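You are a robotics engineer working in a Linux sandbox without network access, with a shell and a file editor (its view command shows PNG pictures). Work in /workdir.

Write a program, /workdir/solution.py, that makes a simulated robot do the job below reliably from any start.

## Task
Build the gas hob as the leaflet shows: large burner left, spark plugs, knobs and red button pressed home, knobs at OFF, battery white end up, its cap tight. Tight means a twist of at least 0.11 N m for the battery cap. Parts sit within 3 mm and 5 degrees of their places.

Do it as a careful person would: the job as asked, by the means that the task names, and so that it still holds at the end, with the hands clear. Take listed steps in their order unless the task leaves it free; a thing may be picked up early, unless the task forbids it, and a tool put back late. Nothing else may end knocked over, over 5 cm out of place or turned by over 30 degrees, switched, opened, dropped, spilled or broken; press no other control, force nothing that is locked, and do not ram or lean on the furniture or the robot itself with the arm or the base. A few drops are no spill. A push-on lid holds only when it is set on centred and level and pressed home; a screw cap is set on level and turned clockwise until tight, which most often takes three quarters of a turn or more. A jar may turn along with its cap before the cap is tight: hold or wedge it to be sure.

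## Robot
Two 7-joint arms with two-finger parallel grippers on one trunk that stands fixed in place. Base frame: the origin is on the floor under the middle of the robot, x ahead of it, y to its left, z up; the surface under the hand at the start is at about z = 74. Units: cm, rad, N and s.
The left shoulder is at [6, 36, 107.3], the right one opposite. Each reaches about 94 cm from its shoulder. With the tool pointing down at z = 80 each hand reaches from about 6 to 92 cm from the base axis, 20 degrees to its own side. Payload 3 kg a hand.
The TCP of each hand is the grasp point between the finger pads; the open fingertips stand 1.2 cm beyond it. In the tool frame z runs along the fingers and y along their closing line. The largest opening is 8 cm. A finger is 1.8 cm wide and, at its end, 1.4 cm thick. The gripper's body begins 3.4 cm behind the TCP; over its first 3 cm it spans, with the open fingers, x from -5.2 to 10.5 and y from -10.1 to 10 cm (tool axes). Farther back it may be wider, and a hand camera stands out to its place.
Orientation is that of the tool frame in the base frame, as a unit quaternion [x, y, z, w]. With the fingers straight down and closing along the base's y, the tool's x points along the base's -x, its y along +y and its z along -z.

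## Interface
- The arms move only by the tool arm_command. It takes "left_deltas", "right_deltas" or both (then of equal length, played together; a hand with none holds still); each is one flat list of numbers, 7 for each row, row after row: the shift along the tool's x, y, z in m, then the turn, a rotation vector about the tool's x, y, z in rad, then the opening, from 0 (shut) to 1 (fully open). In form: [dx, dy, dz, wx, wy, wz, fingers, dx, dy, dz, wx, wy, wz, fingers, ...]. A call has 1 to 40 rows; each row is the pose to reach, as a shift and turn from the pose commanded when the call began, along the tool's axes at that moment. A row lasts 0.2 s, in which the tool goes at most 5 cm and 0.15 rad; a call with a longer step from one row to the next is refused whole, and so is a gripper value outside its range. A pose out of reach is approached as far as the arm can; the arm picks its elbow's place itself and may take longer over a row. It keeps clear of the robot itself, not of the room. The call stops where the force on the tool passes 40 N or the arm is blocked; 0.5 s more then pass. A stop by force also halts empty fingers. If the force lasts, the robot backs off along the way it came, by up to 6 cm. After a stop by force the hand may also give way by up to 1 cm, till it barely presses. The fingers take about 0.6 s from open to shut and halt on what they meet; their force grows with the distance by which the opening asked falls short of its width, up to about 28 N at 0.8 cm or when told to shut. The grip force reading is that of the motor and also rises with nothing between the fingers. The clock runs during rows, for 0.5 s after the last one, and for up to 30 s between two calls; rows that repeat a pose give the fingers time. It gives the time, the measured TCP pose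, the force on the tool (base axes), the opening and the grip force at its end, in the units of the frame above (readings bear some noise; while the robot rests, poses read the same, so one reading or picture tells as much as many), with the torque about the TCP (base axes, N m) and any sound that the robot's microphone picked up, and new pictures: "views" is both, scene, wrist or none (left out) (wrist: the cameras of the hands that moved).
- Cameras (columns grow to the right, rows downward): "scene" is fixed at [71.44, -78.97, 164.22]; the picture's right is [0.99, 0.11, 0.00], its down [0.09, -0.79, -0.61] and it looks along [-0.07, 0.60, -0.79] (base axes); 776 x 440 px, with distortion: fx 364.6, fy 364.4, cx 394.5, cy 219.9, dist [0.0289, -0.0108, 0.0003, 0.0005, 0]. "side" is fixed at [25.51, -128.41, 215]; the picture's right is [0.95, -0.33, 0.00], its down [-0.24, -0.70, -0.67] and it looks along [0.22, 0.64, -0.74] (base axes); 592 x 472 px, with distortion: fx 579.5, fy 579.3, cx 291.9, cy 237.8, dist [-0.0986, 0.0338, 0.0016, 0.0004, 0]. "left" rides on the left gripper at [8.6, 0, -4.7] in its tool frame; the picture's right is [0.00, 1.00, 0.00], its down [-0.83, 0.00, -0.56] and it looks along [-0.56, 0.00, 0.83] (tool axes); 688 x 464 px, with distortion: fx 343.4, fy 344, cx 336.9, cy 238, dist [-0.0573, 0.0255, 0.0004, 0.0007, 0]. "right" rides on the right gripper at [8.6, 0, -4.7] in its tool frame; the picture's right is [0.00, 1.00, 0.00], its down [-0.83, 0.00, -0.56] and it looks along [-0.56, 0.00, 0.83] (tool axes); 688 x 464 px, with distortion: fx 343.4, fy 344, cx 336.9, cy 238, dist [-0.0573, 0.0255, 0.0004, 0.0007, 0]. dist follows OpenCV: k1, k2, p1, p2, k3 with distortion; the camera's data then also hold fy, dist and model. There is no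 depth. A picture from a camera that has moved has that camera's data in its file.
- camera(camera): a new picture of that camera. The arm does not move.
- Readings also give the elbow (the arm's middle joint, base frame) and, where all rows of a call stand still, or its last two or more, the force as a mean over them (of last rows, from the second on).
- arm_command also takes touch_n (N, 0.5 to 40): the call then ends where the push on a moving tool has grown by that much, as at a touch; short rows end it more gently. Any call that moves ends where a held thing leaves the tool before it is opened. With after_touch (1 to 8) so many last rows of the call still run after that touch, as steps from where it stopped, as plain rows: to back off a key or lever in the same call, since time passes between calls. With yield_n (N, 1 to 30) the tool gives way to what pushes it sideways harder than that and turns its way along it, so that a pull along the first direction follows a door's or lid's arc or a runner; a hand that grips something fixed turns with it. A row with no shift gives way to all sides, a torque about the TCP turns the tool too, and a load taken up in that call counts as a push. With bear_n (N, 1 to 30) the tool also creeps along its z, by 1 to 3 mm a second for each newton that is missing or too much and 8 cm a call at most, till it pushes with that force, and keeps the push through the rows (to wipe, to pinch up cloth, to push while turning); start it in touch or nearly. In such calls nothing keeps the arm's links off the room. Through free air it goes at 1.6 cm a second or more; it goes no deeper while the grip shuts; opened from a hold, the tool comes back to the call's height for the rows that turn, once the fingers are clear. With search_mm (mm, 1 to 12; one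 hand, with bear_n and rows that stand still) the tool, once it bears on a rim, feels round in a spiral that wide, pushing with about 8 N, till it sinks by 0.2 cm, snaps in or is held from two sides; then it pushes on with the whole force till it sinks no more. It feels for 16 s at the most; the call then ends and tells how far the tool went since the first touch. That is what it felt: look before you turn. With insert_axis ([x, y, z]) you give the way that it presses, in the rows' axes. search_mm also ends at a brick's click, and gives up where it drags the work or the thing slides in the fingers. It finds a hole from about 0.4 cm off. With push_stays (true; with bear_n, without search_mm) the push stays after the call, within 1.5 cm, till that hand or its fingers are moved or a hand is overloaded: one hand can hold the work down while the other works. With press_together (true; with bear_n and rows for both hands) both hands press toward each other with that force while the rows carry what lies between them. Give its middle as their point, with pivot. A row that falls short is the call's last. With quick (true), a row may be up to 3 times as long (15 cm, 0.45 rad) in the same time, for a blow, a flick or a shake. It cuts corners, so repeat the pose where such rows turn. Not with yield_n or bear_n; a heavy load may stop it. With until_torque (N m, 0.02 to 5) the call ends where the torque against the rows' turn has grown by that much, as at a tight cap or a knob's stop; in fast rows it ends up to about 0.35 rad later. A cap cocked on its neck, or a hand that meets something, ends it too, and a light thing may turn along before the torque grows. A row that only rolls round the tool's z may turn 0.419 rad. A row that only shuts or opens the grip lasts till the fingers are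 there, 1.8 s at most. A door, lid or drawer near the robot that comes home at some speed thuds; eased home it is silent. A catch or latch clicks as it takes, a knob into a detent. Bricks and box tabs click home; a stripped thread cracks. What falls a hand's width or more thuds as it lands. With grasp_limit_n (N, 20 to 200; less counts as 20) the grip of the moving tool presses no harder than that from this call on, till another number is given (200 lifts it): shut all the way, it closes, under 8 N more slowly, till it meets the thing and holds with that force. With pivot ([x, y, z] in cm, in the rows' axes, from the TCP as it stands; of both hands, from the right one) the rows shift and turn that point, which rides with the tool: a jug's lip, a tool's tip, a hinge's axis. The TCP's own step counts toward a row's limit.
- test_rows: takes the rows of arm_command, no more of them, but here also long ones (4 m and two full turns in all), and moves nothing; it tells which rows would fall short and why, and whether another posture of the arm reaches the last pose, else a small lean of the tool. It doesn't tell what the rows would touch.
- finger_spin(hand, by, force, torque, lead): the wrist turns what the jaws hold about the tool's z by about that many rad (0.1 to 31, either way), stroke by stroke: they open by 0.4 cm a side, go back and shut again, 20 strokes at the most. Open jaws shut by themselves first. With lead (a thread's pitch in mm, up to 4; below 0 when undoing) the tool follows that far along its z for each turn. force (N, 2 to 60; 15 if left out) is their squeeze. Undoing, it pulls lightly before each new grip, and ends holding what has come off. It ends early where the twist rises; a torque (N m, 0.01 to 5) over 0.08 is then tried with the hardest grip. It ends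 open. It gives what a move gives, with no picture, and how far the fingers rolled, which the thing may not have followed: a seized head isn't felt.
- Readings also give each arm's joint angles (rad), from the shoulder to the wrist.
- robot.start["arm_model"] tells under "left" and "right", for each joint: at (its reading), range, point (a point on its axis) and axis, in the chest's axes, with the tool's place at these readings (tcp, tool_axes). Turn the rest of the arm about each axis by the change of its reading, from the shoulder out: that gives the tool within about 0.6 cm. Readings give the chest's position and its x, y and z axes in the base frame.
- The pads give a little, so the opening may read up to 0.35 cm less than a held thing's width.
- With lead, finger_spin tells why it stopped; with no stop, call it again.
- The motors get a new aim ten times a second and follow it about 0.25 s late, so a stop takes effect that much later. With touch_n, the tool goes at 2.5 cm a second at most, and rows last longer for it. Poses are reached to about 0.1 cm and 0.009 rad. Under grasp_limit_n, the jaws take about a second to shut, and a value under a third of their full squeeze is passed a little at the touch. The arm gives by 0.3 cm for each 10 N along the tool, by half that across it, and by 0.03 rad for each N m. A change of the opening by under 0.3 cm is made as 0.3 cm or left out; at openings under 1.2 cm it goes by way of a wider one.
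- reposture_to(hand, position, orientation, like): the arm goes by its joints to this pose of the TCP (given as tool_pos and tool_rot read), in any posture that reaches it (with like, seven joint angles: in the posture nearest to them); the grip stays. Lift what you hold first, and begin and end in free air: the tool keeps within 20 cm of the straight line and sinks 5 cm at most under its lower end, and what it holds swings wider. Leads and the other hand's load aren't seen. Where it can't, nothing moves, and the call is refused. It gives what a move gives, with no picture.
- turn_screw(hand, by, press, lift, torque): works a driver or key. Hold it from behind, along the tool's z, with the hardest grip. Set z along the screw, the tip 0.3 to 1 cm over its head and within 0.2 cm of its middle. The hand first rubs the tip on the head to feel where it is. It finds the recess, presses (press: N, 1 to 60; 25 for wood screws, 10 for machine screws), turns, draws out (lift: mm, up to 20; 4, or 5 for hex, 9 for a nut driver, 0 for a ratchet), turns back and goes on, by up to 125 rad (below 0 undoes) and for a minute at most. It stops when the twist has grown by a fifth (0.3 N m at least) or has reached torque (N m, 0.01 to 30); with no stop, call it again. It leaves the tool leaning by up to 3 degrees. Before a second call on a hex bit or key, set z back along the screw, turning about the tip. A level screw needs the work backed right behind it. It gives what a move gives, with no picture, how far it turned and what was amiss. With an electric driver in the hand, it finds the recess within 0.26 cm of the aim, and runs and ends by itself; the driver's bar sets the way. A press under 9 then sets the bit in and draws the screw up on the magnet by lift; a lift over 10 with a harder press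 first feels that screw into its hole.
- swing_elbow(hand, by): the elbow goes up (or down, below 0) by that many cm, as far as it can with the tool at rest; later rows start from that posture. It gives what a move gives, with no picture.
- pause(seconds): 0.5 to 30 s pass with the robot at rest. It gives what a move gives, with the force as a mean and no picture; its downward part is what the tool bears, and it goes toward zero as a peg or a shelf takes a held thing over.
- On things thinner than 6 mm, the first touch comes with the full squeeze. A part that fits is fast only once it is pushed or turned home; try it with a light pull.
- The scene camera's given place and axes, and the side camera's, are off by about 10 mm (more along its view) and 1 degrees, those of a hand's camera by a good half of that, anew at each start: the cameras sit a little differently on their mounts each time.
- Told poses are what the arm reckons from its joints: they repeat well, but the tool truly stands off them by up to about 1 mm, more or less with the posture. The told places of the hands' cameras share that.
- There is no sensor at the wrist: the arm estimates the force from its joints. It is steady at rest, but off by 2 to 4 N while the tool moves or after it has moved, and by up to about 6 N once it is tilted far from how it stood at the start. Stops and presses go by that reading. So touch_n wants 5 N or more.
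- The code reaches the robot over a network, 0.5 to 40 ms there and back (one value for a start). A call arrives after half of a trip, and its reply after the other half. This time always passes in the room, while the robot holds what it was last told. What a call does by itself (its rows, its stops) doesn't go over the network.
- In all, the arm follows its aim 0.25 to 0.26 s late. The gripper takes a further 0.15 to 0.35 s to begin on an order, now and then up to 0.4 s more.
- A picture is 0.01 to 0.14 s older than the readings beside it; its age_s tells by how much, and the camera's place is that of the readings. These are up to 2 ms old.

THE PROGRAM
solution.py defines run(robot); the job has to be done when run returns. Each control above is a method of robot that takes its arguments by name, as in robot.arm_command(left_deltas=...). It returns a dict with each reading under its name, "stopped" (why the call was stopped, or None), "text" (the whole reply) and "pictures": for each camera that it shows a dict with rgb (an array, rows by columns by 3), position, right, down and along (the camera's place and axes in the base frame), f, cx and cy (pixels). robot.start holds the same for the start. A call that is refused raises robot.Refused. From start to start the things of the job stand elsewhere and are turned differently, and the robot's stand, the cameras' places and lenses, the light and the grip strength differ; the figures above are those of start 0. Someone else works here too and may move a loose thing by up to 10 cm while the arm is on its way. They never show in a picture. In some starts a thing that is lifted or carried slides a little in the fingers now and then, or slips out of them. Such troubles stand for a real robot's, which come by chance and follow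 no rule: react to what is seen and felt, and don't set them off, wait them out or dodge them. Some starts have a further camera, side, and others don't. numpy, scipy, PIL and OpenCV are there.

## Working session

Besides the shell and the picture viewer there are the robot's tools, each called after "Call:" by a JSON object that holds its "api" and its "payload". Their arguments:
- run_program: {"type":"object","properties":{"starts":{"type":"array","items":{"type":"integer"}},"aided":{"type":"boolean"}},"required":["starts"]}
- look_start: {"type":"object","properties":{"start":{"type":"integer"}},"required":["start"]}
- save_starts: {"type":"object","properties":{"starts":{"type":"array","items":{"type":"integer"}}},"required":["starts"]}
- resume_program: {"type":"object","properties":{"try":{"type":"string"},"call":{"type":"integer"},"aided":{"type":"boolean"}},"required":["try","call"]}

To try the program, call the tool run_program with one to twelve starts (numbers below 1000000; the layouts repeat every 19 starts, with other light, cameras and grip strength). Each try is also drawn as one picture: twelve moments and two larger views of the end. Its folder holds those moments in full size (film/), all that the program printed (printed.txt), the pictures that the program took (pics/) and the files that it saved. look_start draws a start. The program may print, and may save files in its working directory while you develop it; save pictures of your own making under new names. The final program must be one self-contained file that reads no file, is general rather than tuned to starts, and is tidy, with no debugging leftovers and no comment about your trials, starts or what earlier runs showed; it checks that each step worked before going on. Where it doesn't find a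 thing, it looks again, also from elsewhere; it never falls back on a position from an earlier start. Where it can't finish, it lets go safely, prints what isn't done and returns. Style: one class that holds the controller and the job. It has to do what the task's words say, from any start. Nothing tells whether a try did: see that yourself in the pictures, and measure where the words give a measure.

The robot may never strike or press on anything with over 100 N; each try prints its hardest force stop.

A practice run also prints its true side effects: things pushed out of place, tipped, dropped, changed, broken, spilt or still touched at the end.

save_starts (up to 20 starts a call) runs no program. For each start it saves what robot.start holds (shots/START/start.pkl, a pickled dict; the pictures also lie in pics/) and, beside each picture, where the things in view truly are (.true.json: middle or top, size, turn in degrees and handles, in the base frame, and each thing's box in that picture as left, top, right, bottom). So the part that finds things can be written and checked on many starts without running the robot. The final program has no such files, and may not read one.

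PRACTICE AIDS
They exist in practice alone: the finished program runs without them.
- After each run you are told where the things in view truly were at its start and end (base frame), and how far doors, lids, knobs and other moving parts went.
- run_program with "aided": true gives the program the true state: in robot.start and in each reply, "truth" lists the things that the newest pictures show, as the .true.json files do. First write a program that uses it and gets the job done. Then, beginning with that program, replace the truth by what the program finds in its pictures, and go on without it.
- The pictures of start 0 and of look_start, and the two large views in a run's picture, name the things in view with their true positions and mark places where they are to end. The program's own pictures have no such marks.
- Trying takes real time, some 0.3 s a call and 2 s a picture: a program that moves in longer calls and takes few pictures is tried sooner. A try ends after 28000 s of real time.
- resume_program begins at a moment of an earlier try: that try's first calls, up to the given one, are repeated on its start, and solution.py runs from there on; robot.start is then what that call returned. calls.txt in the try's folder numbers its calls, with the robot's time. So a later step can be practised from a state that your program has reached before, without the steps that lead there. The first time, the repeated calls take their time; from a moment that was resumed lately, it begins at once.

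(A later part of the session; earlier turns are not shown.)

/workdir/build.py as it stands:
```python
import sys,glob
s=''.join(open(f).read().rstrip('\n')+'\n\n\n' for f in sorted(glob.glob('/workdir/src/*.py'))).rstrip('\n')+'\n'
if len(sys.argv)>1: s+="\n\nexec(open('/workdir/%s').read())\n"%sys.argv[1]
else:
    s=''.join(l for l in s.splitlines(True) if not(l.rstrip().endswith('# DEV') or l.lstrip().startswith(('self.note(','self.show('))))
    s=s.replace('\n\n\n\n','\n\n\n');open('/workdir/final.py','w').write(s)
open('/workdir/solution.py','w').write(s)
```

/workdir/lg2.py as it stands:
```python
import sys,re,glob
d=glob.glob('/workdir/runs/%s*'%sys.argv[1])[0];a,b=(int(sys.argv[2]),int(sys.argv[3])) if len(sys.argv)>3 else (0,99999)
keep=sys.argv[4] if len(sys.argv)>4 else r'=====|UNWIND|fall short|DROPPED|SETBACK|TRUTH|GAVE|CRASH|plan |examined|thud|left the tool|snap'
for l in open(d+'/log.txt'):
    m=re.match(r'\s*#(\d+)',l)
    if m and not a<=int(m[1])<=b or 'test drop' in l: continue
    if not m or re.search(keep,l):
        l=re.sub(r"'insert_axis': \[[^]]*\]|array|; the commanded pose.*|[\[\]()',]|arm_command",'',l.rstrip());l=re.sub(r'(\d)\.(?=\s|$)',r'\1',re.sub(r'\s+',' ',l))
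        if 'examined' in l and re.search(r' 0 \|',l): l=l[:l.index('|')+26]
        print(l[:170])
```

Call:
{"api": "run_program", "payload": {"starts": [98,89], "aided": true}}

```text
start 98: the program ran to its end; ended at 198 s after 59 calls; force stops 0; side effects: none; picture: runs/048_start98/film.png
truly, at the start (base frame, cm): gas hob middle [72.1, -15.4, 78.2], turned -81.0 degrees; drip bowl middle [53.3, 17.9, 74.7], turned 174.0 degrees; large burner base middle [79.1, -59.2, 75.2], turned -159.0 degrees; large flame ring middle [64.7, 34.4, 74.5], turned 91.0 degrees; large burner cap middle [59.2, -55.7, 74.6], turned -104.0 degrees; pan support middle [74.2, 19.0, 76.7], turned -99.0 degrees; knob bezel middle [51.0, 5.3, 74.4], turned -171.0 degrees; drip bowl middle [54.3, -43.1, 74.7], turned 3.0 degrees; small burner base middle [80.8, 35.6, 75.2], turned 50.0 degrees; small flame ring middle [88.0, -57.5, 74.5], turned 92.0 degrees; small burner cap middle [55.3, 32.8, 74.6], turned 50.0 degrees; pan support middle [73.3, -44.7, 76.7], turned -94.0 degrees; knob bezel middle [51.3, -68.5, 74.4], turned -150.0 degrees; igniter battery middle [50.7, -15.6, 76.5], turned -177.0 degrees; spark plug middle [54.2, -3.7, 76.1], turned -96.0 degrees; hob knob middle [46.0, -6.5, 75.2], turned -10.0 degrees
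truly, at the end (base frame, cm): gas hob middle [72.1, -15.4, 78.2], turned -81.0 degrees; drip bowl middle [53.3, 17.9, 74.7], turned 174.0 degrees; large burner base middle [79.1, -59.2, 75.2], turned -159.0 degrees; large flame ring middle [64.7, 34.4, 74.5], turned 91.0 degrees; large burner cap middle [59.2, -55.7, 74.6], turned -104.0 degrees; pan support middle [74.2, 19.0, 76.7], turned -99.0 degrees; knob bezel middle [51.0, 5.3, 74.4], turned -171.0 degrees; drip bowl middle [54.3, -43.1, 74.7], turned 3.0 degrees; small burner base middle [80.8, 35.6, 75.2], turned 50.0 degrees; small flame ring middle [88.0, -57.5, 74.5], turned 92.0 degrees; small burner cap middle [55.3, 32.8, 74.6], turned 50.0 degrees; pan support middle [73.3, -44.7, 76.7], turned -94.0 degrees; knob bezel middle [51.3, -68.5, 74.4], turned -150.0 degrees; igniter battery middle [50.7, -15.6, 76.5], turned -177.0 degrees; spark plug middle [54.2, -3.7, 76.1], turned -96.0 degrees; hob knob middle [46.0, -6.5, 75.2], turned -10.0 degrees
small flame ring [ 88.02 -57.59  74.  ] True [(array([ 87.99, -57.55,  74.  ]), 0)] 55 s
large burner base [ 79.05 -59.26  74.  ] True [(array([ 79.1 , -59.31,  74.  ]), 0)] 68 s

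start 89: the program ran to its end; ended at 203 s after 58 calls; force stops 0; side effects: none; picture: runs/048_start89/film.png
truly, at the start (base frame, cm): gas hob middle [71.5, -9.6, 78.2], turned -90.0 degrees; drip bowl middle [50.8, 15.4, 74.7], turned 77.0 degrees; large burner base middle [67.5, -52.4, 75.2], turned 62.0 degrees; large flame ring middle [89.8, 31.9, 74.5], turned -144.0 degrees; large burner cap middle [53.7, -51.6, 74.6], turned -175.0 degrees; pan support middle [67.8, 25.5, 76.7], turned 9.0 degrees; knob bezel middle [85.5, 24.0, 74.4], turned 91.0 degrees; drip bowl middle [56.9, -39.5, 74.7], turned -13.0 degrees; small burner base middle [56.8, 39.9, 75.2], turned 96.0 degrees; small flame ring middle [53.5, -61.9, 74.5], turned 168.0 degrees; small burner cap middle [74.3, 43.8, 74.6], turned -115.0 degrees; pan support middle [77.0, -38.2, 76.7], turned -80.0 degrees; knob bezel middle [51.1, -26.8, 74.4], turned 34.0 degrees; igniter battery middle [56.4, -5.3, 76.5], turned -165.0 degrees; spark plug middle [49.4, -10.7, 76.1], turned -89.0 degrees; hob knob middle [51.6, 3.3, 75.2], turned -89.0 degrees
truly, at the end (base frame, cm): gas hob middle [71.5, -9.6, 78.2], turned -90.0 degrees; drip bowl middle [50.8, 15.4, 74.7], turned 77.0 degrees; large burner base middle [67.5, -52.4, 75.2], turned 62.0 degrees; large flame ring middle [89.8, 31.9, 74.5], turned -144.0 degrees; large burner cap middle [53.7, -51.6, 74.6], turned -175.0 degrees; pan support middle [67.8, 25.5, 76.7], turned 9.0 degrees; knob bezel middle [85.5, 24.0, 74.4], turned 91.0 degrees; drip bowl middle [56.9, -39.5, 74.7], turned -13.0 degrees; small burner base middle [56.8, 39.9, 75.2], turned 96.0 degrees; small flame ring middle [53.5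, -61.9, 74.5], turned 168.0 degrees; small burner cap middle [74.3, 43.8, 74.6], turned -115.0 degrees; pan support middle [77.0, -38.2, 76.7], turned -80.0 degrees; knob bezel middle [51.1, -26.8, 74.4], turned 34.0 degrees; igniter battery middle [56.4, -5.3, 76.5], turned -165.0 degrees; spark plug middle [49.4, -10.7, 76.1], turned -89.0 degrees; hob knob middle [51.6, 3.3, 75.2], turned -89.0 degrees
large flame ring [89.79 31.84 74.  ] True [(array([89.84, 31.84, 74.  ]), 0)] 57 s
bezel [85.57 23.94 74.  ] True [(array([ 51.04, -26.84,  74.  ]), 0), (array([85.55, 23.94, 74.  ]), 0)] 57 s
```

```bash
cd /workdir && cp final_v3.py solution.py; for r in 048_start98 048_start89; do python3 lg2.py $r 40 200 'FORGOT|examined|sighted|SETB|UNWIND|short|stop' | cut -c1-170; done
```

```text
#41 FORGOT small flame ring 88 -57.6 74 
#45 sighted small flame ring 1.04 88 -57.5 74 
#51 examined small flame ring 88 -57.6 74.8 2.56 171.17 |0.94 171 88 -57.6 74.5 1 155 3 278 |0.37 -161 86.3 -57.4 76.5 93 13 223 195
#51 FORGOT large burner base 79.1 -59.3 74 
#53 sighted large burner base 1.0 79.1 -59.3 74 
#57 examined large burner base 79.6 -59.3 74.8 2.49 231.96 |0.86 232 79.1 -59.3 75.1 2 219 44 473 |0.39 -326 79 -58.8 75.7 33 -4 379 427
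#40 FORGOT large flame ring 89.8 31.8 74 
#42 sighted large flame ring 1.05 89.9 31.9 74 
#48 examined large flame ring 89.9 31.9 74.8 2.83 161.35 |0.81 161 89.8 31.8 74.5 0 153 1 362 |0.00 -370 89.8 34.1 76.4 85 -34 253 204
#48 FORGOT bezel 85.6 23.9 74 
#50 sighted bezel 1.07 85.5 23.9 74 
#56 examined bezel 85.6 24 74.8 2.13 175.46 |0.93 175 85.6 23.9 74.4 0 159 0 294
```

```bash
cd /workdir && ls && python3 build.py && python3 lint.py && cp solution.py final_v4.py && diff final_v3.py final_v4.py; wc solution.py
```

```text
__pycache__
ba0.py
ba1.py
bat.py
build.py
cal4.pkl
cal9.pkl
cam.py
cfg.json
col.py
d.py
depth.pkl
dev.py
devhook.py
devold.py
ed.py
final.py
final_v1.py
final_v2.py
final_v3.py
gaps.py
gaps2.py
heldviews.pkl
heldviews.py
hob4.pkl
hook1.py
kin.pkl
kin.py
knobs.py
lg.py
lg2.py
lib.py
lint.py
m_bowl.py
m_button.py
m_hob.py
m_knob.py
m_more.py
m_parts.py
m_ring.py
mos.py
o1.txt
o2.txt
pics
prof.py
pv.py
rd.py
replay.py
routes.pkl
runs
sh.py
shots
side.py
slides.py
solution.py
src
src_v1
src_v2
src_v3
src_v4
src_v5
st.sh
start0
states
summ.py
t1.py
t_awk.py
t_blk.py
t_blk2.py
t_cal.py
t_depth.py
t_e.py
t_ex.py
t_ex2.py
t_ex3.py
t_ex4.py
t_h3.py
t_held.py
t_held2.py
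t_held3.py
t_hob.py
t_hob2.py
t_lie.py
t_lie2.py
t_miss.py
t_miss2.py
t_replan.py
t_routes.py
t_sur.py
t_sur2.py
t_tint.py
t_v.py
v
ver.py
x1.py
x_far.py
x_flip.py
x_routes.py
x_second.py
unused globals {'run', '_'}
Setback dups set() undefined set() unused set()
HobBuilder dups set() undefined set() unused {'__init__', 'build'}
long []
1376c1376
<         for yaw, tilt, more in itertools.product(range(0, 360, 30), (5, -5, -15), (0, 6)):
---
>         for yaw, tilt, more in itertools.product(range(0, 360, 30), (5, -5, -15, 20, -35), (0, 6)):
1382c1382
<                 effort = more / 4 + strain(hand, pose) + awkwardness(hand, pose)
---
>                 effort = more / 4 + 3 * (abs(tilt) > 15) + strain(hand, pose) + awkwardness(hand, pose)
1563a1564,1565
>         if not unscreened(views[0], circle(*centre, 2.5)[:, :3]).all():
>             views = [self.look_again(views[0], centre, distance)]
  2127  13645 109855 solution.py
```

Call:
{"api": "run_program", "payload": {"starts": [47,48,49,50,51,52,53,54,55,74,120,121]}}

```text
start 47: the program ran to its end; ended at 752 s after 410 calls; force stops 0; side effects: none; picture: runs/049_start47/film.png
truly, at the start (base frame, cm): gas hob middle [67.8, 4.8, 78.2], turned -91.0 degrees; drip bowl middle [47.5, 36.9, 74.7], turned -112.0 degrees; large burner base middle [65.9, -49.7, 75.2], turned -82.0 degrees; large flame ring middle [80.1, 55.3, 74.5], turned -37.0 degrees; large burner cap middle [50.1, -42.5, 74.6], turned 41.0 degrees; pan support middle [68.7, 33.9, 76.7], turned -84.0 degrees; knob bezel middle [51.3, 18.2, 74.4], turned 180.0 degrees; drip bowl middle [46.9, -21.7, 74.7], turned -24.0 degrees; small burner base middle [48.6, 48.6, 75.2], turned 9.0 degrees; small flame ring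 middle [79.9, -44.4, 74.5], turned -105.0 degrees; small burner cap middle [57.3, 50.3, 74.6], turned 0.0 degrees; pan support middle [68.2, -28.9, 76.7], turned -78.0 degrees; knob bezel middle [49.4, -4.2, 74.4], turned 81.0 degrees; igniter battery middle [45.4, 7.1, 76.5], turned 96.0 degrees; spark plug middle [47.2, 11.7, 76.1], turned -74.0 degrees; hob knob middle [43.2, 25.0, 75.2], turned -45.0 degrees
truly, at the end (base frame, cm): gas hob middle [67.8, 4.8, 78.2], turned -91.0 degrees; drip bowl middle [69.6, 13.6, 80.9], turned -91.0 degrees; large burner base middle [69.5, 13.6, 81.6], turned -8.0 degrees; large flame ring middle [69.5, 13.6, 82.9], turned -68.0 degrees; large burner cap middle [69.6, 13.6, 83.5], turned -19.0 degrees; pan support middle [69.5, 13.6, 82.9], turned -91.0 degrees; knob bezel middle [59.1, 13.8, 80.6], turned -167.0 degrees; drip bowl middle [69.3, -4.0, 80.9], turned -91.0 degrees; small burner base middle [69.3, -4.0, 81.6], turned -36.0 degrees; small flame ring middle [69.3, -4.0, 82.9], turned -76.0 degrees; small burner cap middle [69.3, -4.0, 83.5], turned -46.0 degrees; pan support middle [69.3, -4.0, 82.9], turned -91.0 degrees; knob bezel middle [58.9, -3.8, 80.6], turned 80.0 degrees; igniter battery middle [58.9, 4.9, 78.9], turned 126.0 degrees; spark plug middle [73.0, -4.0, 81.9], turned -91.0 degrees; hob knob middle [59.1, 13.8, 82.3], turned -91.0 degrees
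The hob is built.

start 48: the program ran to its end; ended at 808 s after 427 calls; force stops 1, the hardest at 40 N; side effects: none; picture: runs/049_start48/film.png
truly, at the start (base frame, cm): gas hob middle [70.0, -10.0, 78.2], turned -87.0 degrees; drip bowl middle [53.5, 17.5, 74.7], turned 158.0 degrees; large burner base middle [62.1, -52.1, 75.2], turned -135.0 degrees; large flame ring middle [61.5, 32.1, 74.5], turned -98.0 degrees; large burner cap middle [67.3, -63.5, 74.6], turned 69.0 degrees; pan support middle [77.4, 17.6, 76.7], turned -92.0 degrees; knob bezel middle [51.3, 6.0, 74.4], turned -107.0 degrees; drip bowl middle [59.4, -38.8, 74.7], turned 169.0 degrees; small burner base middle [77.7, 35.0, 75.2], turned -169.0 degrees; small flame ring middle [48.6, -39.4, 74.5], turned 20.0 degrees; small burner cap middle [59.7, 45.6, 74.6], turned -60.0 degrees; pan support middle [80.3, -42.7, 76.7], turned -12.0 degrees; knob bezel middle [48.5, -24.7, 74.4], turned -124.0 degrees; igniter battery middle [46.0, -13.7, 76.5], turned 55.0 degrees; spark plug middle [52.0, -7.6, 76.1], turned -86.0 degrees; hob knob middle [50.6, -0.9, 75.2], turned -126.0 degrees
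truly, at the end (base frame, cm): gas hob middle [70.0, -10.0, 78.2], turned -87.0 degrees; drip bowl middle [72.1, -18.7, 80.9], turned -87.0 degrees; large burner base middle [71.2, -1.1, 81.6], turned -87.0 degrees; large flame ring middle [71.1, -1.2, 82.9], turned -125.0 degrees; large burner cap middle [71.2, -1.1, 83.5], turned 132.0 degrees; pan support middle [71.2, -1.1, 82.9], turned -87.0 degrees; knob bezel middle [60.8, -1.6, 80.6], turned -104.0 degrees; drip bowl middle [71.2, -1.1, 80.9], turned -87.0 degrees; small burner base middle [72.1, -18.7, 81.6], turned -91.0 degrees; small flame ring middle [72.1, -18.7, 82.9], turned 39.0 degrees; small burner cap middle [72.0, -18.7, 83.5], turned 67.0 degrees; pan support middle [72.0, -18.7, 82.9], turned 3.0 degrees; knob bezel middle [61.6, -19.3, 80.6], turned -92.0 degrees; igniter battery middle [61.1, -10.4, 78.9], turned 28.0 degrees; spark plug middle [74.8, -0.9, 81.9], turned -69.0 degrees; hob knob middle [61.7, -19.2, 82.3], turned -87.0 degrees
Setback: the small burner cap slipped out of the fingers
The hob is built.

start 49: the program ran to its end; ended at 747 s after 404 calls; force stops 0; side effects: none; picture: runs/049_start49/film.png
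truly, at the start (base frame, cm): gas hob middle [71.1, -0.6, 78.2], turned -89.0 degrees; drip bowl middle [59.9, 30.4, 74.7], turned 13.0 degrees; large burner base middle [82.7, -50.0, 75.2], turned 73.0 degrees; large flame ring middle [72.4, 44.4, 74.5], turned -88.0 degrees; large burner cap middle [72.5, -51.0, 74.6], turned 34.0 degrees; pan support middle [77.8, 27.8, 76.7], turned -76.0 degrees; knob bezel middle [53.9, 11.5, 74.4], turned -78.0 degrees; drip bowl middle [62.5, -29.0, 74.7], turned 35.0 degrees; small burner base middle [50.3, 42.1, 75.2], turned -132.0 degrees; small flame ring middle [63.0, -47.7, 74.5], turned -32.0 degrees; small burner cap middle [61.6, 57.5, 74.6], turned 19.0 degrees; pan support middle [84.1, -32.9, 76.7], turned -32.0 degrees; knob bezel middle [54.0, -17.2, 74.4], turned -89.0 degrees; igniter battery middle [55.5, 2.9, 76.5], turned -15.0 degrees; spark plug middle [50.2, 4.9, 76.1], turned -91.0 degrees; hob knob middle [46.5, 9.8, 75.2], turned 175.0 degrees
truly, at the end (base frame, cm): gas hob middle [71.1, -0.6, 78.2], turned -89.0 degrees; drip bowl middle [72.5, 8.2, 80.9], turned -89.0 degrees; large burner base middle [72.6, 8.3, 81.6], turned 119.0 degrees; large flame ring middle [72.6, 8.2, 82.9], turned -118.0 degrees; large burner cap middle [72.6, 8.2, 83.5], turned 80.0 degrees; pan support middle [72.5, 8.2, 82.9], turned -89.0 degrees; knob bezel middle [62.4, -9.5, 80.6], turned -47.0 degrees; drip bowl middle [72.7, -9.3, 80.9], turned -89.0 degrees; small burner base middle [72.7, -9.4, 81.6], turned -71.0 degrees; small flame ring middle [72.7, -9.4, 82.9], turned -2.0 degrees; small burner cap middle [72.7, -9.4, 83.5], turned -70.0 degrees; pan support middle [72.7, -9.4, 82.9], turned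 1.0 degrees; knob bezel middle [62.2, 8.1, 80.6], turned -89.0 degrees; igniter battery middle [62.2, -0.7, 78.9], turned -59.0 degrees; spark plug middle [76.3, 8.3, 81.9], turned -75.0 degrees; hob knob middle [62.2, 8.1, 82.3], turned -90.0 degrees
The hob is built.

start 50: the program ran to its end; ended at 1102 s after 524 calls; force stops 0; side effects: none; picture: runs/049_start50/film.png
truly, at the start (base frame, cm): gas hob middle [58.6, 1.4, 78.2], turned -92.0 degrees; drip bowl middle [39.3, 27.7, 74.7], turned 5.0 degrees; large burner base middle [72.1, -37.8, 75.2], turned 30.0 degrees; large flame ring middle [33.0, 46.5, 74.5], turned 62.0 degrees; large burner cap middle [36.4, -52.1, 74.6], turned 22.0 degrees; pan support middle [59.1, 36.3, 76.7], turned -71.0 degrees; knob bezel middle [41.1, 12.5, 74.4], turned -100.0 degrees; drip bowl middle [42.6, -25.7, 74.7], turned -13.0 degrees; small burner base middle [72.3, 44.0, 75.2], turned 164.0 degrees; small flame ring middle [46.1, -55.4, 74.5], turned -69.0 degrees; small burner cap middle [48.9, 54.6, 74.6], turned -19.0 degrees; pan support middle [59.5, -27.9, 76.7], turned -93.0 degrees; knob bezel middle [31.3, -18.8, 74.4], turned 18.0 degrees; igniter battery middle [30.4, -4.1, 76.5], turned -9.0 degrees; spark plug middle [35.9, -3.0, 76.1], turned -84.0 degrees; hob knob middle [34.6, 16.9, 75.2], turned -97.0 degrees
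truly, at the end (base frame, cm): gas hob middle [58.6, 1.4, 78.2], turned -92.0 degrees; drip bowl middle [60.5, 10.2, 80.9], turned -92.0 degrees; large burner base middle [60.6, 10.2, 81.6], turned 73.0 degrees; large flame ring middle [60.6, 10.2, 82.9], turned 15.0 degrees; large burner cap middle [60.6, 10.3, 83.5], turned 120.0 degrees; pan support middle [60.5, 10.2, 82.9], turned -92.0 degrees; knob bezel middle [50.2, 10.6, 80.6], turned -102.0 degrees; drip bowl middle [59.9, -7.4, 80.9], turned -92.0 degrees; small burner base middle [59.9, -7.4, 81.6], turned 132.0 degrees; small flame ring middle [59.9, -7.4, 82.9], turned -11.0 degrees; small burner cap middle [59.9, -7.5, 83.5], turned -3.0 degrees; pan support middle [59.8, -7.4, 82.9], turned -92.0 degrees; knob bezel middle [49.5, -7.0, 80.6], turned 38.0 degrees; igniter battery middle [49.8, 1.8, 78.9], turned 47.0 degrees; spark plug middle [64.2, 10.0, 81.9], turned -48.0 degrees; hob knob middle [50.1, 10.6, 82.3], turned -92.0 degrees
Setback: the large burner cap slipped out of the fingers
Setback: the large burner cap was missed
Setback: the small burner cap slipped out of the fingers
Setback: the pan support slipped out of the fingers
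Setback: the knob slipped out of the fingers
The hob is built.

start 51: the program ran to its end; ended at 934 s after 473 calls; force stops 0; side effects: none; picture: runs/049_start51/film.png
truly, at the start (base frame, cm): gas hob middle [71.5, -9.6, 78.2], turned -90.0 degrees; drip bowl middle [50.8, 15.4, 74.7], turned 77.0 degrees; large burner base middle [67.5, -52.4, 75.2], turned 62.0 degrees; large flame ring middle [89.8, 31.9, 74.5], turned -144.0 degrees; large burner cap middle [53.7, -51.6, 74.6], turned -175.0 degrees; pan support middle [67.8, 25.5, 76.7], turned 9.0 degrees; knob bezel middle [85.5, 24.0, 74.4], turned 91.0 degrees; drip bowl middle [56.9, -39.5, 74.7], turned -13.0 degrees; small burner base middle [56.8, 39.9, 75.2], turned 96.0 degrees; small flame ring middle [53.5, -61.9, 74.5], turned 168.0 degrees; small burner cap middle [74.3, 43.8, 74.6], turned -115.0 degrees; pan support middle [77.0, -38.2, 76.7], turned -80.0 degrees; knob bezel middle [51.1, -26.8, 74.4], turned 34.0 degrees; igniter battery middle [56.4, -5.3, 76.5], turned -165.0 degrees; spark plug middle [49.4, -10.7, 76.1], turned -89.0 degrees; hob knob middle [51.6, 3.3, 75.2], turned -89.0 degrees
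truly, at the end (base frame, cm): gas hob middle [71.5, -9.6, 78.2], turned -90.0 degrees; drip bowl middle [73.0, -18.4, 80.9], turned -90.0 degrees; large burner base middle [73.2, -0.8, 81.6], turned 119.0 degrees; large flame ring middle [73.1, -0.8, 82.9], turned -130.0 degrees; large burner cap middle [73.2, -0.8, 83.5], turned -130.0 degrees; pan support middle [73.1, -0.8, 82.9], turned 0.0 degrees; knob bezel middle [62.7, -18.4, 80.6], turned 91.0 degrees; drip bowl middle [73.2, -0.8, 80.9], turned -90.0 degrees; small burner base middle [73.1, -18.4, 81.6], turned -100.0 degrees; small flame ring middle [73.1, -18.4, 82.9], turned -147.0 degrees; small burner cap middle [73.0, -18.4, 83.5], turned 124.0 degrees; pan support middle [73.1, -18.3, 82.9], turned -90.0 degrees; knob bezel middle [62.8, -0.7, 80.6], turned 48.0 degrees; igniter battery middle [62.6, -9.5, 78.9], turned 149.0 degrees; spark plug middle [76.8, -0.8, 81.9], turned -76.0 degrees; hob knob middle [62.7, -0.7, 82.3], turned -90.0 degrees
Setback: the large burner base slipped out of the fingers
Setback: the large burner base was missed
Setback: the large burner base slipped out of the fingers
The hob is built.

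start 52: the program ran to its end; ended at 1031 s after 488 calls; force stops 0; side effects: none; picture: runs/049_start52/film.png
truly, at the start (base frame, cm): gas hob middle [61.4, -9.2, 78.2], turned -89.0 degrees; drip bowl middle [53.4, 24.1, 74.7], turned -95.0 degrees; large burner base middle [86.0, -50.1, 75.2], turned 179.0 degrees; large flame ring middle [59.8, 45.2, 74.5], turned 39.0 degrees; large burner cap middle [49.6, -55.2, 74.6], turned -7.0 degrees; pan support middle [70.5, 20.8, 76.7], turned -89.0 degrees; knob bezel middle [38.3, 14.1, 74.4], turned -60.0 degrees; drip bowl middle [46.7, -37.0, 74.7], turned -12.0 degrees; small burner base middle [87.3, 24.1, 75.2], turned -45.0 degrees; small flame ring middle [64.4, -56.7, 74.5], turned 128.0 degrees; small burner cap middle [50.6, 35.7, 74.6], turned 52.0 degrees; pan support middle [66.5, -39.1, 76.7], turned -125.0 degrees; knob bezel middle [45.9, -20.2, 74.4], turned -93.0 degrees; igniter battery middle [39.9, -14.4, 76.5], turned 97.0 degrees; spark plug middle [45.0, -6.3, 76.1], turned -88.0 degrees; hob knob middle [42.4, 5.0, 75.2], turned -142.0 degrees
truly, at the end (base frame, cm): gas hob middle [61.4, -9.2, 78.2], turned -89.0 degrees; drip bowl middle [62.9, -0.4, 80.9], turned -89.0 degrees; large burner base middle [62.9, -0.3, 81.6], turned -127.0 degrees; large flame ring middle [62.9, -0.4, 82.9], turned -6.0 degrees; large burner cap middle [63.0, -0.3, 83.5], turned 53.0 degrees; pan support middle [62.9, -0.3, 82.9], turned -89.0 degrees; knob bezel middle [52.5, -0.5, 80.6], turned -61.0 degrees; drip bowl middle [63.1, -18.0, 80.9], turned -90.0 degrees; small burner base middle [63.1, -17.9, 81.6], turned -74.0 degrees; small flame ring middle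 [63.1, -18.0, 82.9], turned 155.0 degrees; small burner cap middle [63.1, -18.0, 83.5], turned 112.0 degrees; pan support middle [63.1, -17.9, 82.9], turned -89.0 degrees; knob bezel middle [52.7, -18.1, 80.6], turned -93.0 degrees; igniter battery middle [52.6, -9.2, 78.9], turned 159.0 degrees; hob knob middle [52.5, -0.5, 82.3], turned -89.0 degrees; spark plug middle [66.8, -17.9, 81.9], turned -90.0 degrees
Setback: the large burner base was missed
Setback: the pan support slipped out of the fingers
Setback: the knob slipped out of the fingers
The hob is built.

start 53: the program ran to its end; ended at 846 s after 443 calls; force stops 0; side effects: none; picture: runs/049_start53/film.png
truly, at the start (base frame, cm): gas hob middle [64.6, 0.1, 78.2], turned -90.0 degrees; drip bowl middle [45.6, 27.9, 74.7], turned 36.0 degrees; large burner base middle [58.0, -50.1, 75.2], turned -85.0 degrees; large flame ring middle [57.2, 57.9, 74.5], turned 103.0 degrees; large burner cap middle [46.6, -44.5, 74.6], turned -113.0 degrees; pan support middle [69.0, 30.7, 76.7], turned -178.0 degrees; knob bezel middle [37.7, 41.6, 74.4], turned 117.0 degrees; drip bowl middle [46.1, -31.4, 74.7], turned -35.0 degrees; small burner base middle [68.3, 45.1, 75.2], turned -58.0 degrees; small flame ring middle [48.4, -54.4, 74.5], turned -142.0 degrees; small burner cap middle [46.7, 48.0, 74.6], turned -107.0 degrees; pan support middle [68.1, -34.9, 76.7], turned 19.0 degrees; knob bezel middle [36.8, -12.1, 74.4], turned 157.0 degrees; igniter battery middle [43.4, -10.6, 76.5], turned -43.0 degrees; spark plug middle [43.8, 11.4, 76.1], turned -80.0 degrees; hob knob middle [37.1, 12.0, 75.2], turned -7.0 degrees
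truly, at the end (base frame, cm): gas hob middle [64.6, 0.1, 78.2], turned -90.0 degrees; drip bowl middle [66.3, 8.9, 80.9], turned -90.0 degrees; large burner base middle [66.3, 8.9, 81.6], turned -36.0 degrees; large flame ring middle [66.3, 8.8, 82.9], turned 43.0 degrees; large burner cap middle [66.2, 8.8, 83.5], turned -71.0 degrees; pan support middle [66.2, 8.9, 82.9], turned 180.0 degrees; knob bezel middle [55.8, -8.7, 80.6], turned -62.0 degrees; drip bowl middle [66.3, -8.6, 80.9], turned -90.0 degrees; small burner base middle [66.3, -8.7, 81.6], turned -133.0 degrees; small flame ring middle [66.3, -8.6, 82.9], turned -82.0 degrees; small burner cap middle [66.3, -8.7, 83.5], turned -152.0 degrees; pan support middle [66.2, -8.6, 82.9], turned 0.0 degrees; knob bezel middle [55.9, 8.9, 80.6], turned 141.0 degrees; igniter battery middle [55.8, 0.2, 78.9], turned -72.0 degrees; spark plug middle [69.9, -8.7, 81.9], turned -104.0 degrees; hob knob middle [55.8, 9.0, 82.3], turned -90.0 degrees
The hob is built.

start 54: the program ran to its end; ended at 1325 s after 565 calls; force stops 0; side effects: none; picture: runs/049_start54/film.png
truly, at the start (base frame, cm): gas hob middle [62.4, 0.3, 78.2], turned -94.0 degrees; drip bowl middle [48.6, 29.9, 74.7], turned -89.0 degrees; large burner base middle [62.9, -48.4, 75.2], turned -143.0 degrees; large flame ring middle [41.9, 49.9, 74.5], turned -94.0 degrees; large burner cap middle [49.0, -47.4, 74.6], turned -64.0 degrees; pan support middle [60.2, 51.5, 76.7], turned -4.0 degrees; knob bezel middle [60.0, 32.6, 74.4], turned 56.0 degrees; drip bowl middle [36.7, -29.1, 74.7], turned -123.0 degrees; small burner base middle [81.9, 39.9, 75.2], turned 124.0 degrees; small flame ring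 middle [53.3, -36.4, 74.5], turned -147.0 degrees; small burner cap middle [45.2, 42.7, 74.6], turned -86.0 degrees; pan support middle [71.5, -31.8, 76.7], turned -156.0 degrees; knob bezel middle [49.0, -25.1, 74.4], turned -146.0 degrees; igniter battery middle [45.9, 9.4, 76.5], turned 147.0 degrees; spark plug middle [40.5, 3.6, 76.1], turned -90.0 degrees; hob knob middle [44.9, 19.0, 75.2], turned -134.0 degrees
truly, at the end (base frame, cm): gas hob middle [62.4, 0.3, 78.2], turned -94.0 degrees; drip bowl middle [64.6, 9.0, 80.9], turned -94.0 degrees; large burner base middle [64.7, 9.0, 81.6], turned -86.0 degrees; large flame ring middle [64.7, 8.9, 82.9], turned -97.0 degrees; large burner cap middle [64.7, 9.0, 83.5], turned -8.0 degrees; pan support middle [64.7, 8.9, 82.9], turned -4.0 degrees; knob bezel middle [54.3, 9.7, 80.6], turned 128.0 degrees; drip bowl middle [63.4, -8.5, 80.9], turned -94.0 degrees; small burner base middle [63.4, -8.6, 81.6], turned 83.0 degrees; small flame ring middle [63.4, -8.6, 82.9], turned -122.0 degrees; small burner cap middle [63.4, -8.6, 83.5], turned -135.0 degrees; pan support middle [63.3, -8.6, 82.9], turned 176.0 degrees; knob bezel middle [53.1, -7.9, 80.6], turned -90.0 degrees; igniter battery middle [53.6, 1.0, 78.9], turned 173.0 degrees; spark plug middle [68.3, 8.7, 81.9], turned -64.0 degrees; hob knob middle [54.3, 9.7, 82.3], turned -94.0 degrees
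Setback: the drip bowl was missed
Setback: the drip bowl was missed
Setback: the drip bowl was missed
The hob is built.

start 55: the program ran to its end; ended at 992 s after 483 calls; force stops 0; side effects: none; picture: runs/049_start55/film.png
truly, at the start (base frame, cm): gas hob middle [65.7, -5.0, 78.2], turned -90.0 degrees; drip bowl middle [50.5, 21.8, 74.7], turned -105.0 degrees; large burner base middle [61.2, -57.8, 75.2], turned -146.0 degrees; large flame ring middle [69.8, 47.8, 74.5], turned 31.0 degrees; large burner cap middle [50.1, -57.5, 74.6], turned -128.0 degrees; pan support middle [67.7, 24.7, 76.7], turned -85.0 degrees; knob bezel middle [45.7, 35.2, 74.4], turned -81.0 degrees; drip bowl middle [48.2, -35.0, 74.7], turned -138.0 degrees; small burner base middle [54.6, 35.6, 75.2], turned 50.0 degrees; small flame ring middle [88.6, -45.2, 74.5], turned -171.0 degrees; small burner cap middle [49.5, 45.6, 74.6], turned -150.0 degrees; pan support middle [71.5, -34.2, 76.7], turned -55.0 degrees; knob bezel middle [48.9, -15.7, 74.4], turned 90.0 degrees; igniter battery middle [40.2, -3.0, 76.5], turned -117.0 degrees; spark plug middle [48.6, 6.0, 76.1], turned -79.0 degrees; hob knob middle [45.0, -7.1, 75.2], turned 5.0 degrees
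truly, at the end (base frame, cm): gas hob middle [65.7, -5.0, 78.2], turned -90.0 degrees; drip bowl middle [67.3, 3.8, 80.9], turned -90.0 degrees; large burner base middle [67.4, 3.8, 81.6], turned -86.0 degrees; large flame ring middle [67.4, 3.8, 82.9], turned -14.0 degrees; large burner cap middle [67.3, 3.9, 83.5], turned -68.0 degrees; pan support middle [67.3, 3.8, 82.9], turned -90.0 degrees; knob bezel middle [56.9, -13.9, 80.6], turned 114.0 degrees; drip bowl middle [67.3, -13.8, 80.9], turned -90.0 degrees; small burner base middle [67.3, -13.9, 81.6], turned 95.0 degrees; small flame ring middle [67.3, -13.8, 82.9], turned 174.0 degrees; small burner cap middle [67.3, -13.8, 83.5], turned -105.0 degrees; pan support middle [67.3, -13.9, 82.9], turned -90.0 degrees; knob bezel middle [56.8, 3.8, 80.6], turned 71.0 degrees; igniter battery middle [56.8, -5.1, 78.9], turned -158.0 degrees; spark plug middle [71.0, 3.8, 81.9], turned -76.0 degrees; hob knob middle [56.9, 3.8, 82.3], turned -90.0 degrees
Setback: the pan support was missed
The hob is built.

start 74: the program ran to its end; ended at 906 s after 455 calls; force stops 0; side effects: none; picture: runs/049_start74/film.png
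truly, at the start (base frame, cm): gas hob middle [65.7, -5.0, 78.2], turned -90.0 degrees; drip bowl middle [50.5, 21.8, 74.7], turned -105.0 degrees; large burner base middle [61.2, -57.8, 75.2], turned -146.0 degrees; large flame ring middle [69.8, 47.8, 74.5], turned 31.0 degrees; large burner cap middle [50.1, -57.5, 74.6], turned -128.0 degrees; pan support middle [67.7, 24.7, 76.7], turned -85.0 degrees; knob bezel middle [45.7, 35.2, 74.4], turned -81.0 degrees; drip bowl middle [48.2, -35.0, 74.7], turned -138.0 degrees; small burner base middle [54.6, 35.6, 75.2], turned 50.0 degrees; small flame ring middle [88.6, -45.2, 74.5], turned -171.0 degrees; small burner cap middle [49.5, 45.6, 74.6], turned -150.0 degrees; pan support middle [71.5, -34.2, 76.7], turned -55.0 degrees; knob bezel middle [48.9, -15.7, 74.4], turned 90.0 degrees; igniter battery middle [40.2, -3.0, 76.5], turned -117.0 degrees; hob knob middle [45.0, -7.1, 75.2], turned 5.0 degrees; spark plug middle [49.9, -1.0, 76.1], turned -79.0 degrees
truly, at the end (base frame, cm): gas hob middle [65.7, -5.0, 78.2], turned -90.0 degrees; drip bowl middle [67.3, 3.7, 80.9], turned -90.0 degrees; large burner base middle [67.3, 3.8, 81.6], turned -101.0 degrees; large flame ring middle [67.3, 3.8, 82.9], turned -14.0 degrees; large burner cap middle [67.3, 3.8, 83.5], turned -68.0 degrees; pan support middle [67.3, 3.8, 82.9], turned -90.0 degrees; knob bezel middle [56.9, -13.8, 80.6], turned 115.0 degrees; drip bowl middle [67.2, -13.7, 80.9], turned -88.0 degrees; small burner base middle [67.3, -13.8, 81.6], turned 95.0 degrees; small flame ring middle [67.3, -13.8, 82.9], turned 174.0 degrees; small burner cap middle [67.3, -13.8, 83.5], turned -105.0 degrees; pan support middle [67.3, -13.8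, 82.9], turned -90.0 degrees; knob bezel middle [57.0, 3.8, 80.6], turned 90.0 degrees; igniter battery middle [56.8, -5.0, 78.9], turned -162.0 degrees; spark plug middle [71.0, 3.8, 81.9], turned -75.0 degrees; hob knob middle [56.9, -13.8, 82.3], turned -90.0 degrees
The hob is built.

start 120: the program ran to its end; ended at 777 s after 437 calls; force stops 0; side effects: none; picture: runs/049_start120/film.png
truly, at the start (base frame, cm): gas hob middle [71.4, 5.1, 78.2], turned -88.0 degrees; drip bowl middle [56.4, 36.1, 74.7], turned -160.0 degrees; large burner base middle [57.2, -50.4, 75.2], turned 5.0 degrees; large flame ring middle [70.0, 59.8, 74.5], turned -68.0 degrees; large burner cap middle [63.1, -37.0, 74.6], turned -7.0 degrees; pan support middle [72.1, 34.6, 76.7], turned -91.0 degrees; knob bezel middle [50.7, 11.0, 74.4], turned 132.0 degrees; drip bowl middle [57.4, -22.0, 74.7], turned 5.0 degrees; small burner base middle [83.4, 34.0, 75.2], turned -22.0 degrees; small flame ring middle [70.2, -47.7, 74.5], turned 52.0 degrees; small burner cap middle [58.4, 49.1, 74.6], turned -106.0 degrees; pan support middle [79.9, -31.9, 76.7], turned -96.0 degrees; knob bezel middle [77.9, -17.5, 74.4], turned -159.0 degrees; igniter battery middle [56.1, 10.4, 76.5], turned 23.0 degrees; spark plug middle [52.2, 1.4, 76.1], turned -86.0 degrees; hob knob middle [51.5, 21.8, 75.2], turned -131.0 degrees
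truly, at the end (base frame, cm): gas hob middle [71.4, 5.1, 78.2], turned -88.0 degrees; drip bowl middle [72.8, 14.0, 80.9], turned -88.0 degrees; large burner base middle [72.8, 14.0, 81.6], turned 142.0 degrees; large flame ring middle [72.7, 13.9, 82.9], turned -97.0 degrees; large burner cap middle [72.7, 13.9, 83.5], turned -51.0 degrees; pan support middle [72.7, 14.0, 82.9], turned -88.0 degrees; knob bezel middle [62.4, 13.6, 80.6], turned 118.0 degrees; drip bowl middle [73.3, -3.7, 80.9], turned -88.0 degrees; small burner base middle [73.3, -3.7, 81.6], turned -5.0 degrees; small flame ring middle [73.3, -3.7, 82.9], turned 98.0 degrees; small burner cap middle [73.2, -3.7, 83.5], turned -150.0 degrees; pan support middle [73.3, -3.7, 82.9], turned -89.0 degrees; knob bezel middle [62.9, -3.9, 80.6], turned 98.0 degrees; igniter battery middle [62.5, 4.8, 78.9], turned 40.0 degrees; spark plug middle [76.4, 14.0, 81.9], turned -58.0 degrees; hob knob middle [62.3, 13.6, 82.3], turned -89.0 degrees
The hob is built.

start 121: the program ran to its end; ended at 1051 s after 505 calls; force stops 0; side effects: none; picture: runs/049_start121/film.png
truly, at the start (base frame, cm): gas hob middle [67.7, 5.4, 78.2], turned -95.0 degrees; drip bowl middle [43.0, 32.9, 74.7], turned -121.0 degrees; large burner base middle [82.9, -27.5, 75.2], turned 125.0 degrees; large flame ring middle [62.9, 55.6, 74.5], turned -41.0 degrees; large burner cap middle [57.3, -44.1, 74.6], turned 32.0 degrees; pan support middle [69.7, 33.5, 76.7], turned -95.0 degrees; knob bezel middle [54.6, 53.4, 74.4], turned 51.0 degrees; drip bowl middle [51.7, -23.7, 74.7], turned -18.0 degrees; small burner base middle [85.4, 44.1, 75.2], turned -100.0 degrees; small flame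 ring middle [78.7, -17.6, 74.5], turned -177.0 degrees; small burner cap middle [57.1, 45.2, 74.6], turned -174.0 degrees; pan support middle [67.5, -24.0, 76.7], turned -87.0 degrees; knob bezel middle [42.5, -11.1, 74.4], turned -4.0 degrees; igniter battery middle [51.3, 5.4, 76.5], turned 15.0 degrees; spark plug middle [45.6, 4.7, 76.1], turned -88.0 degrees; hob knob middle [46.7, 20.5, 75.2], turned 65.0 degrees
truly, at the end (base frame, cm): gas hob middle [67.7, 5.4, 78.2], turned -95.0 degrees; drip bowl middle [70.1, 14.1, 80.9], turned -95.0 degrees; large burner base middle [70.1, 14.1, 81.6], turned 165.0 degrees; large flame ring middle [70.0, 14.1, 82.9], turned -75.0 degrees; large burner cap middle [70.1, 14.0, 83.5], turned 12.0 degrees; pan support middle [70.0, 14.1, 82.9], turned -95.0 degrees; knob bezel middle [58.2, -2.6, 80.6], turned 146.0 degrees; drip bowl middle [68.5, -3.5, 80.9], turned -95.0 degrees; small burner base middle [68.5, -3.4, 81.6], turned -132.0 degrees; small flame ring middle [68.5, -3.3, 82.9], turned 133.0 degrees; small burner cap middle [68.5, -3.3, 83.5], turned 135.0 degrees; pan support middle [68.5, -3.5, 82.9], turned -95.0 degrees; knob bezel middle [59.7, 14.9, 80.6], turned -8.0 degrees; igniter battery middle [58.8, 6.2, 78.9], turned 11.0 degrees; spark plug middle [73.7, 13.8, 81.9], turned -65.0 degrees; hob knob middle [59.7, 15.0, 82.3], turned -95.0 degrees
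Setback: the small flame ring cannot be reached
Setback: the bezel slipped out of the fingers
The hob is built.
```

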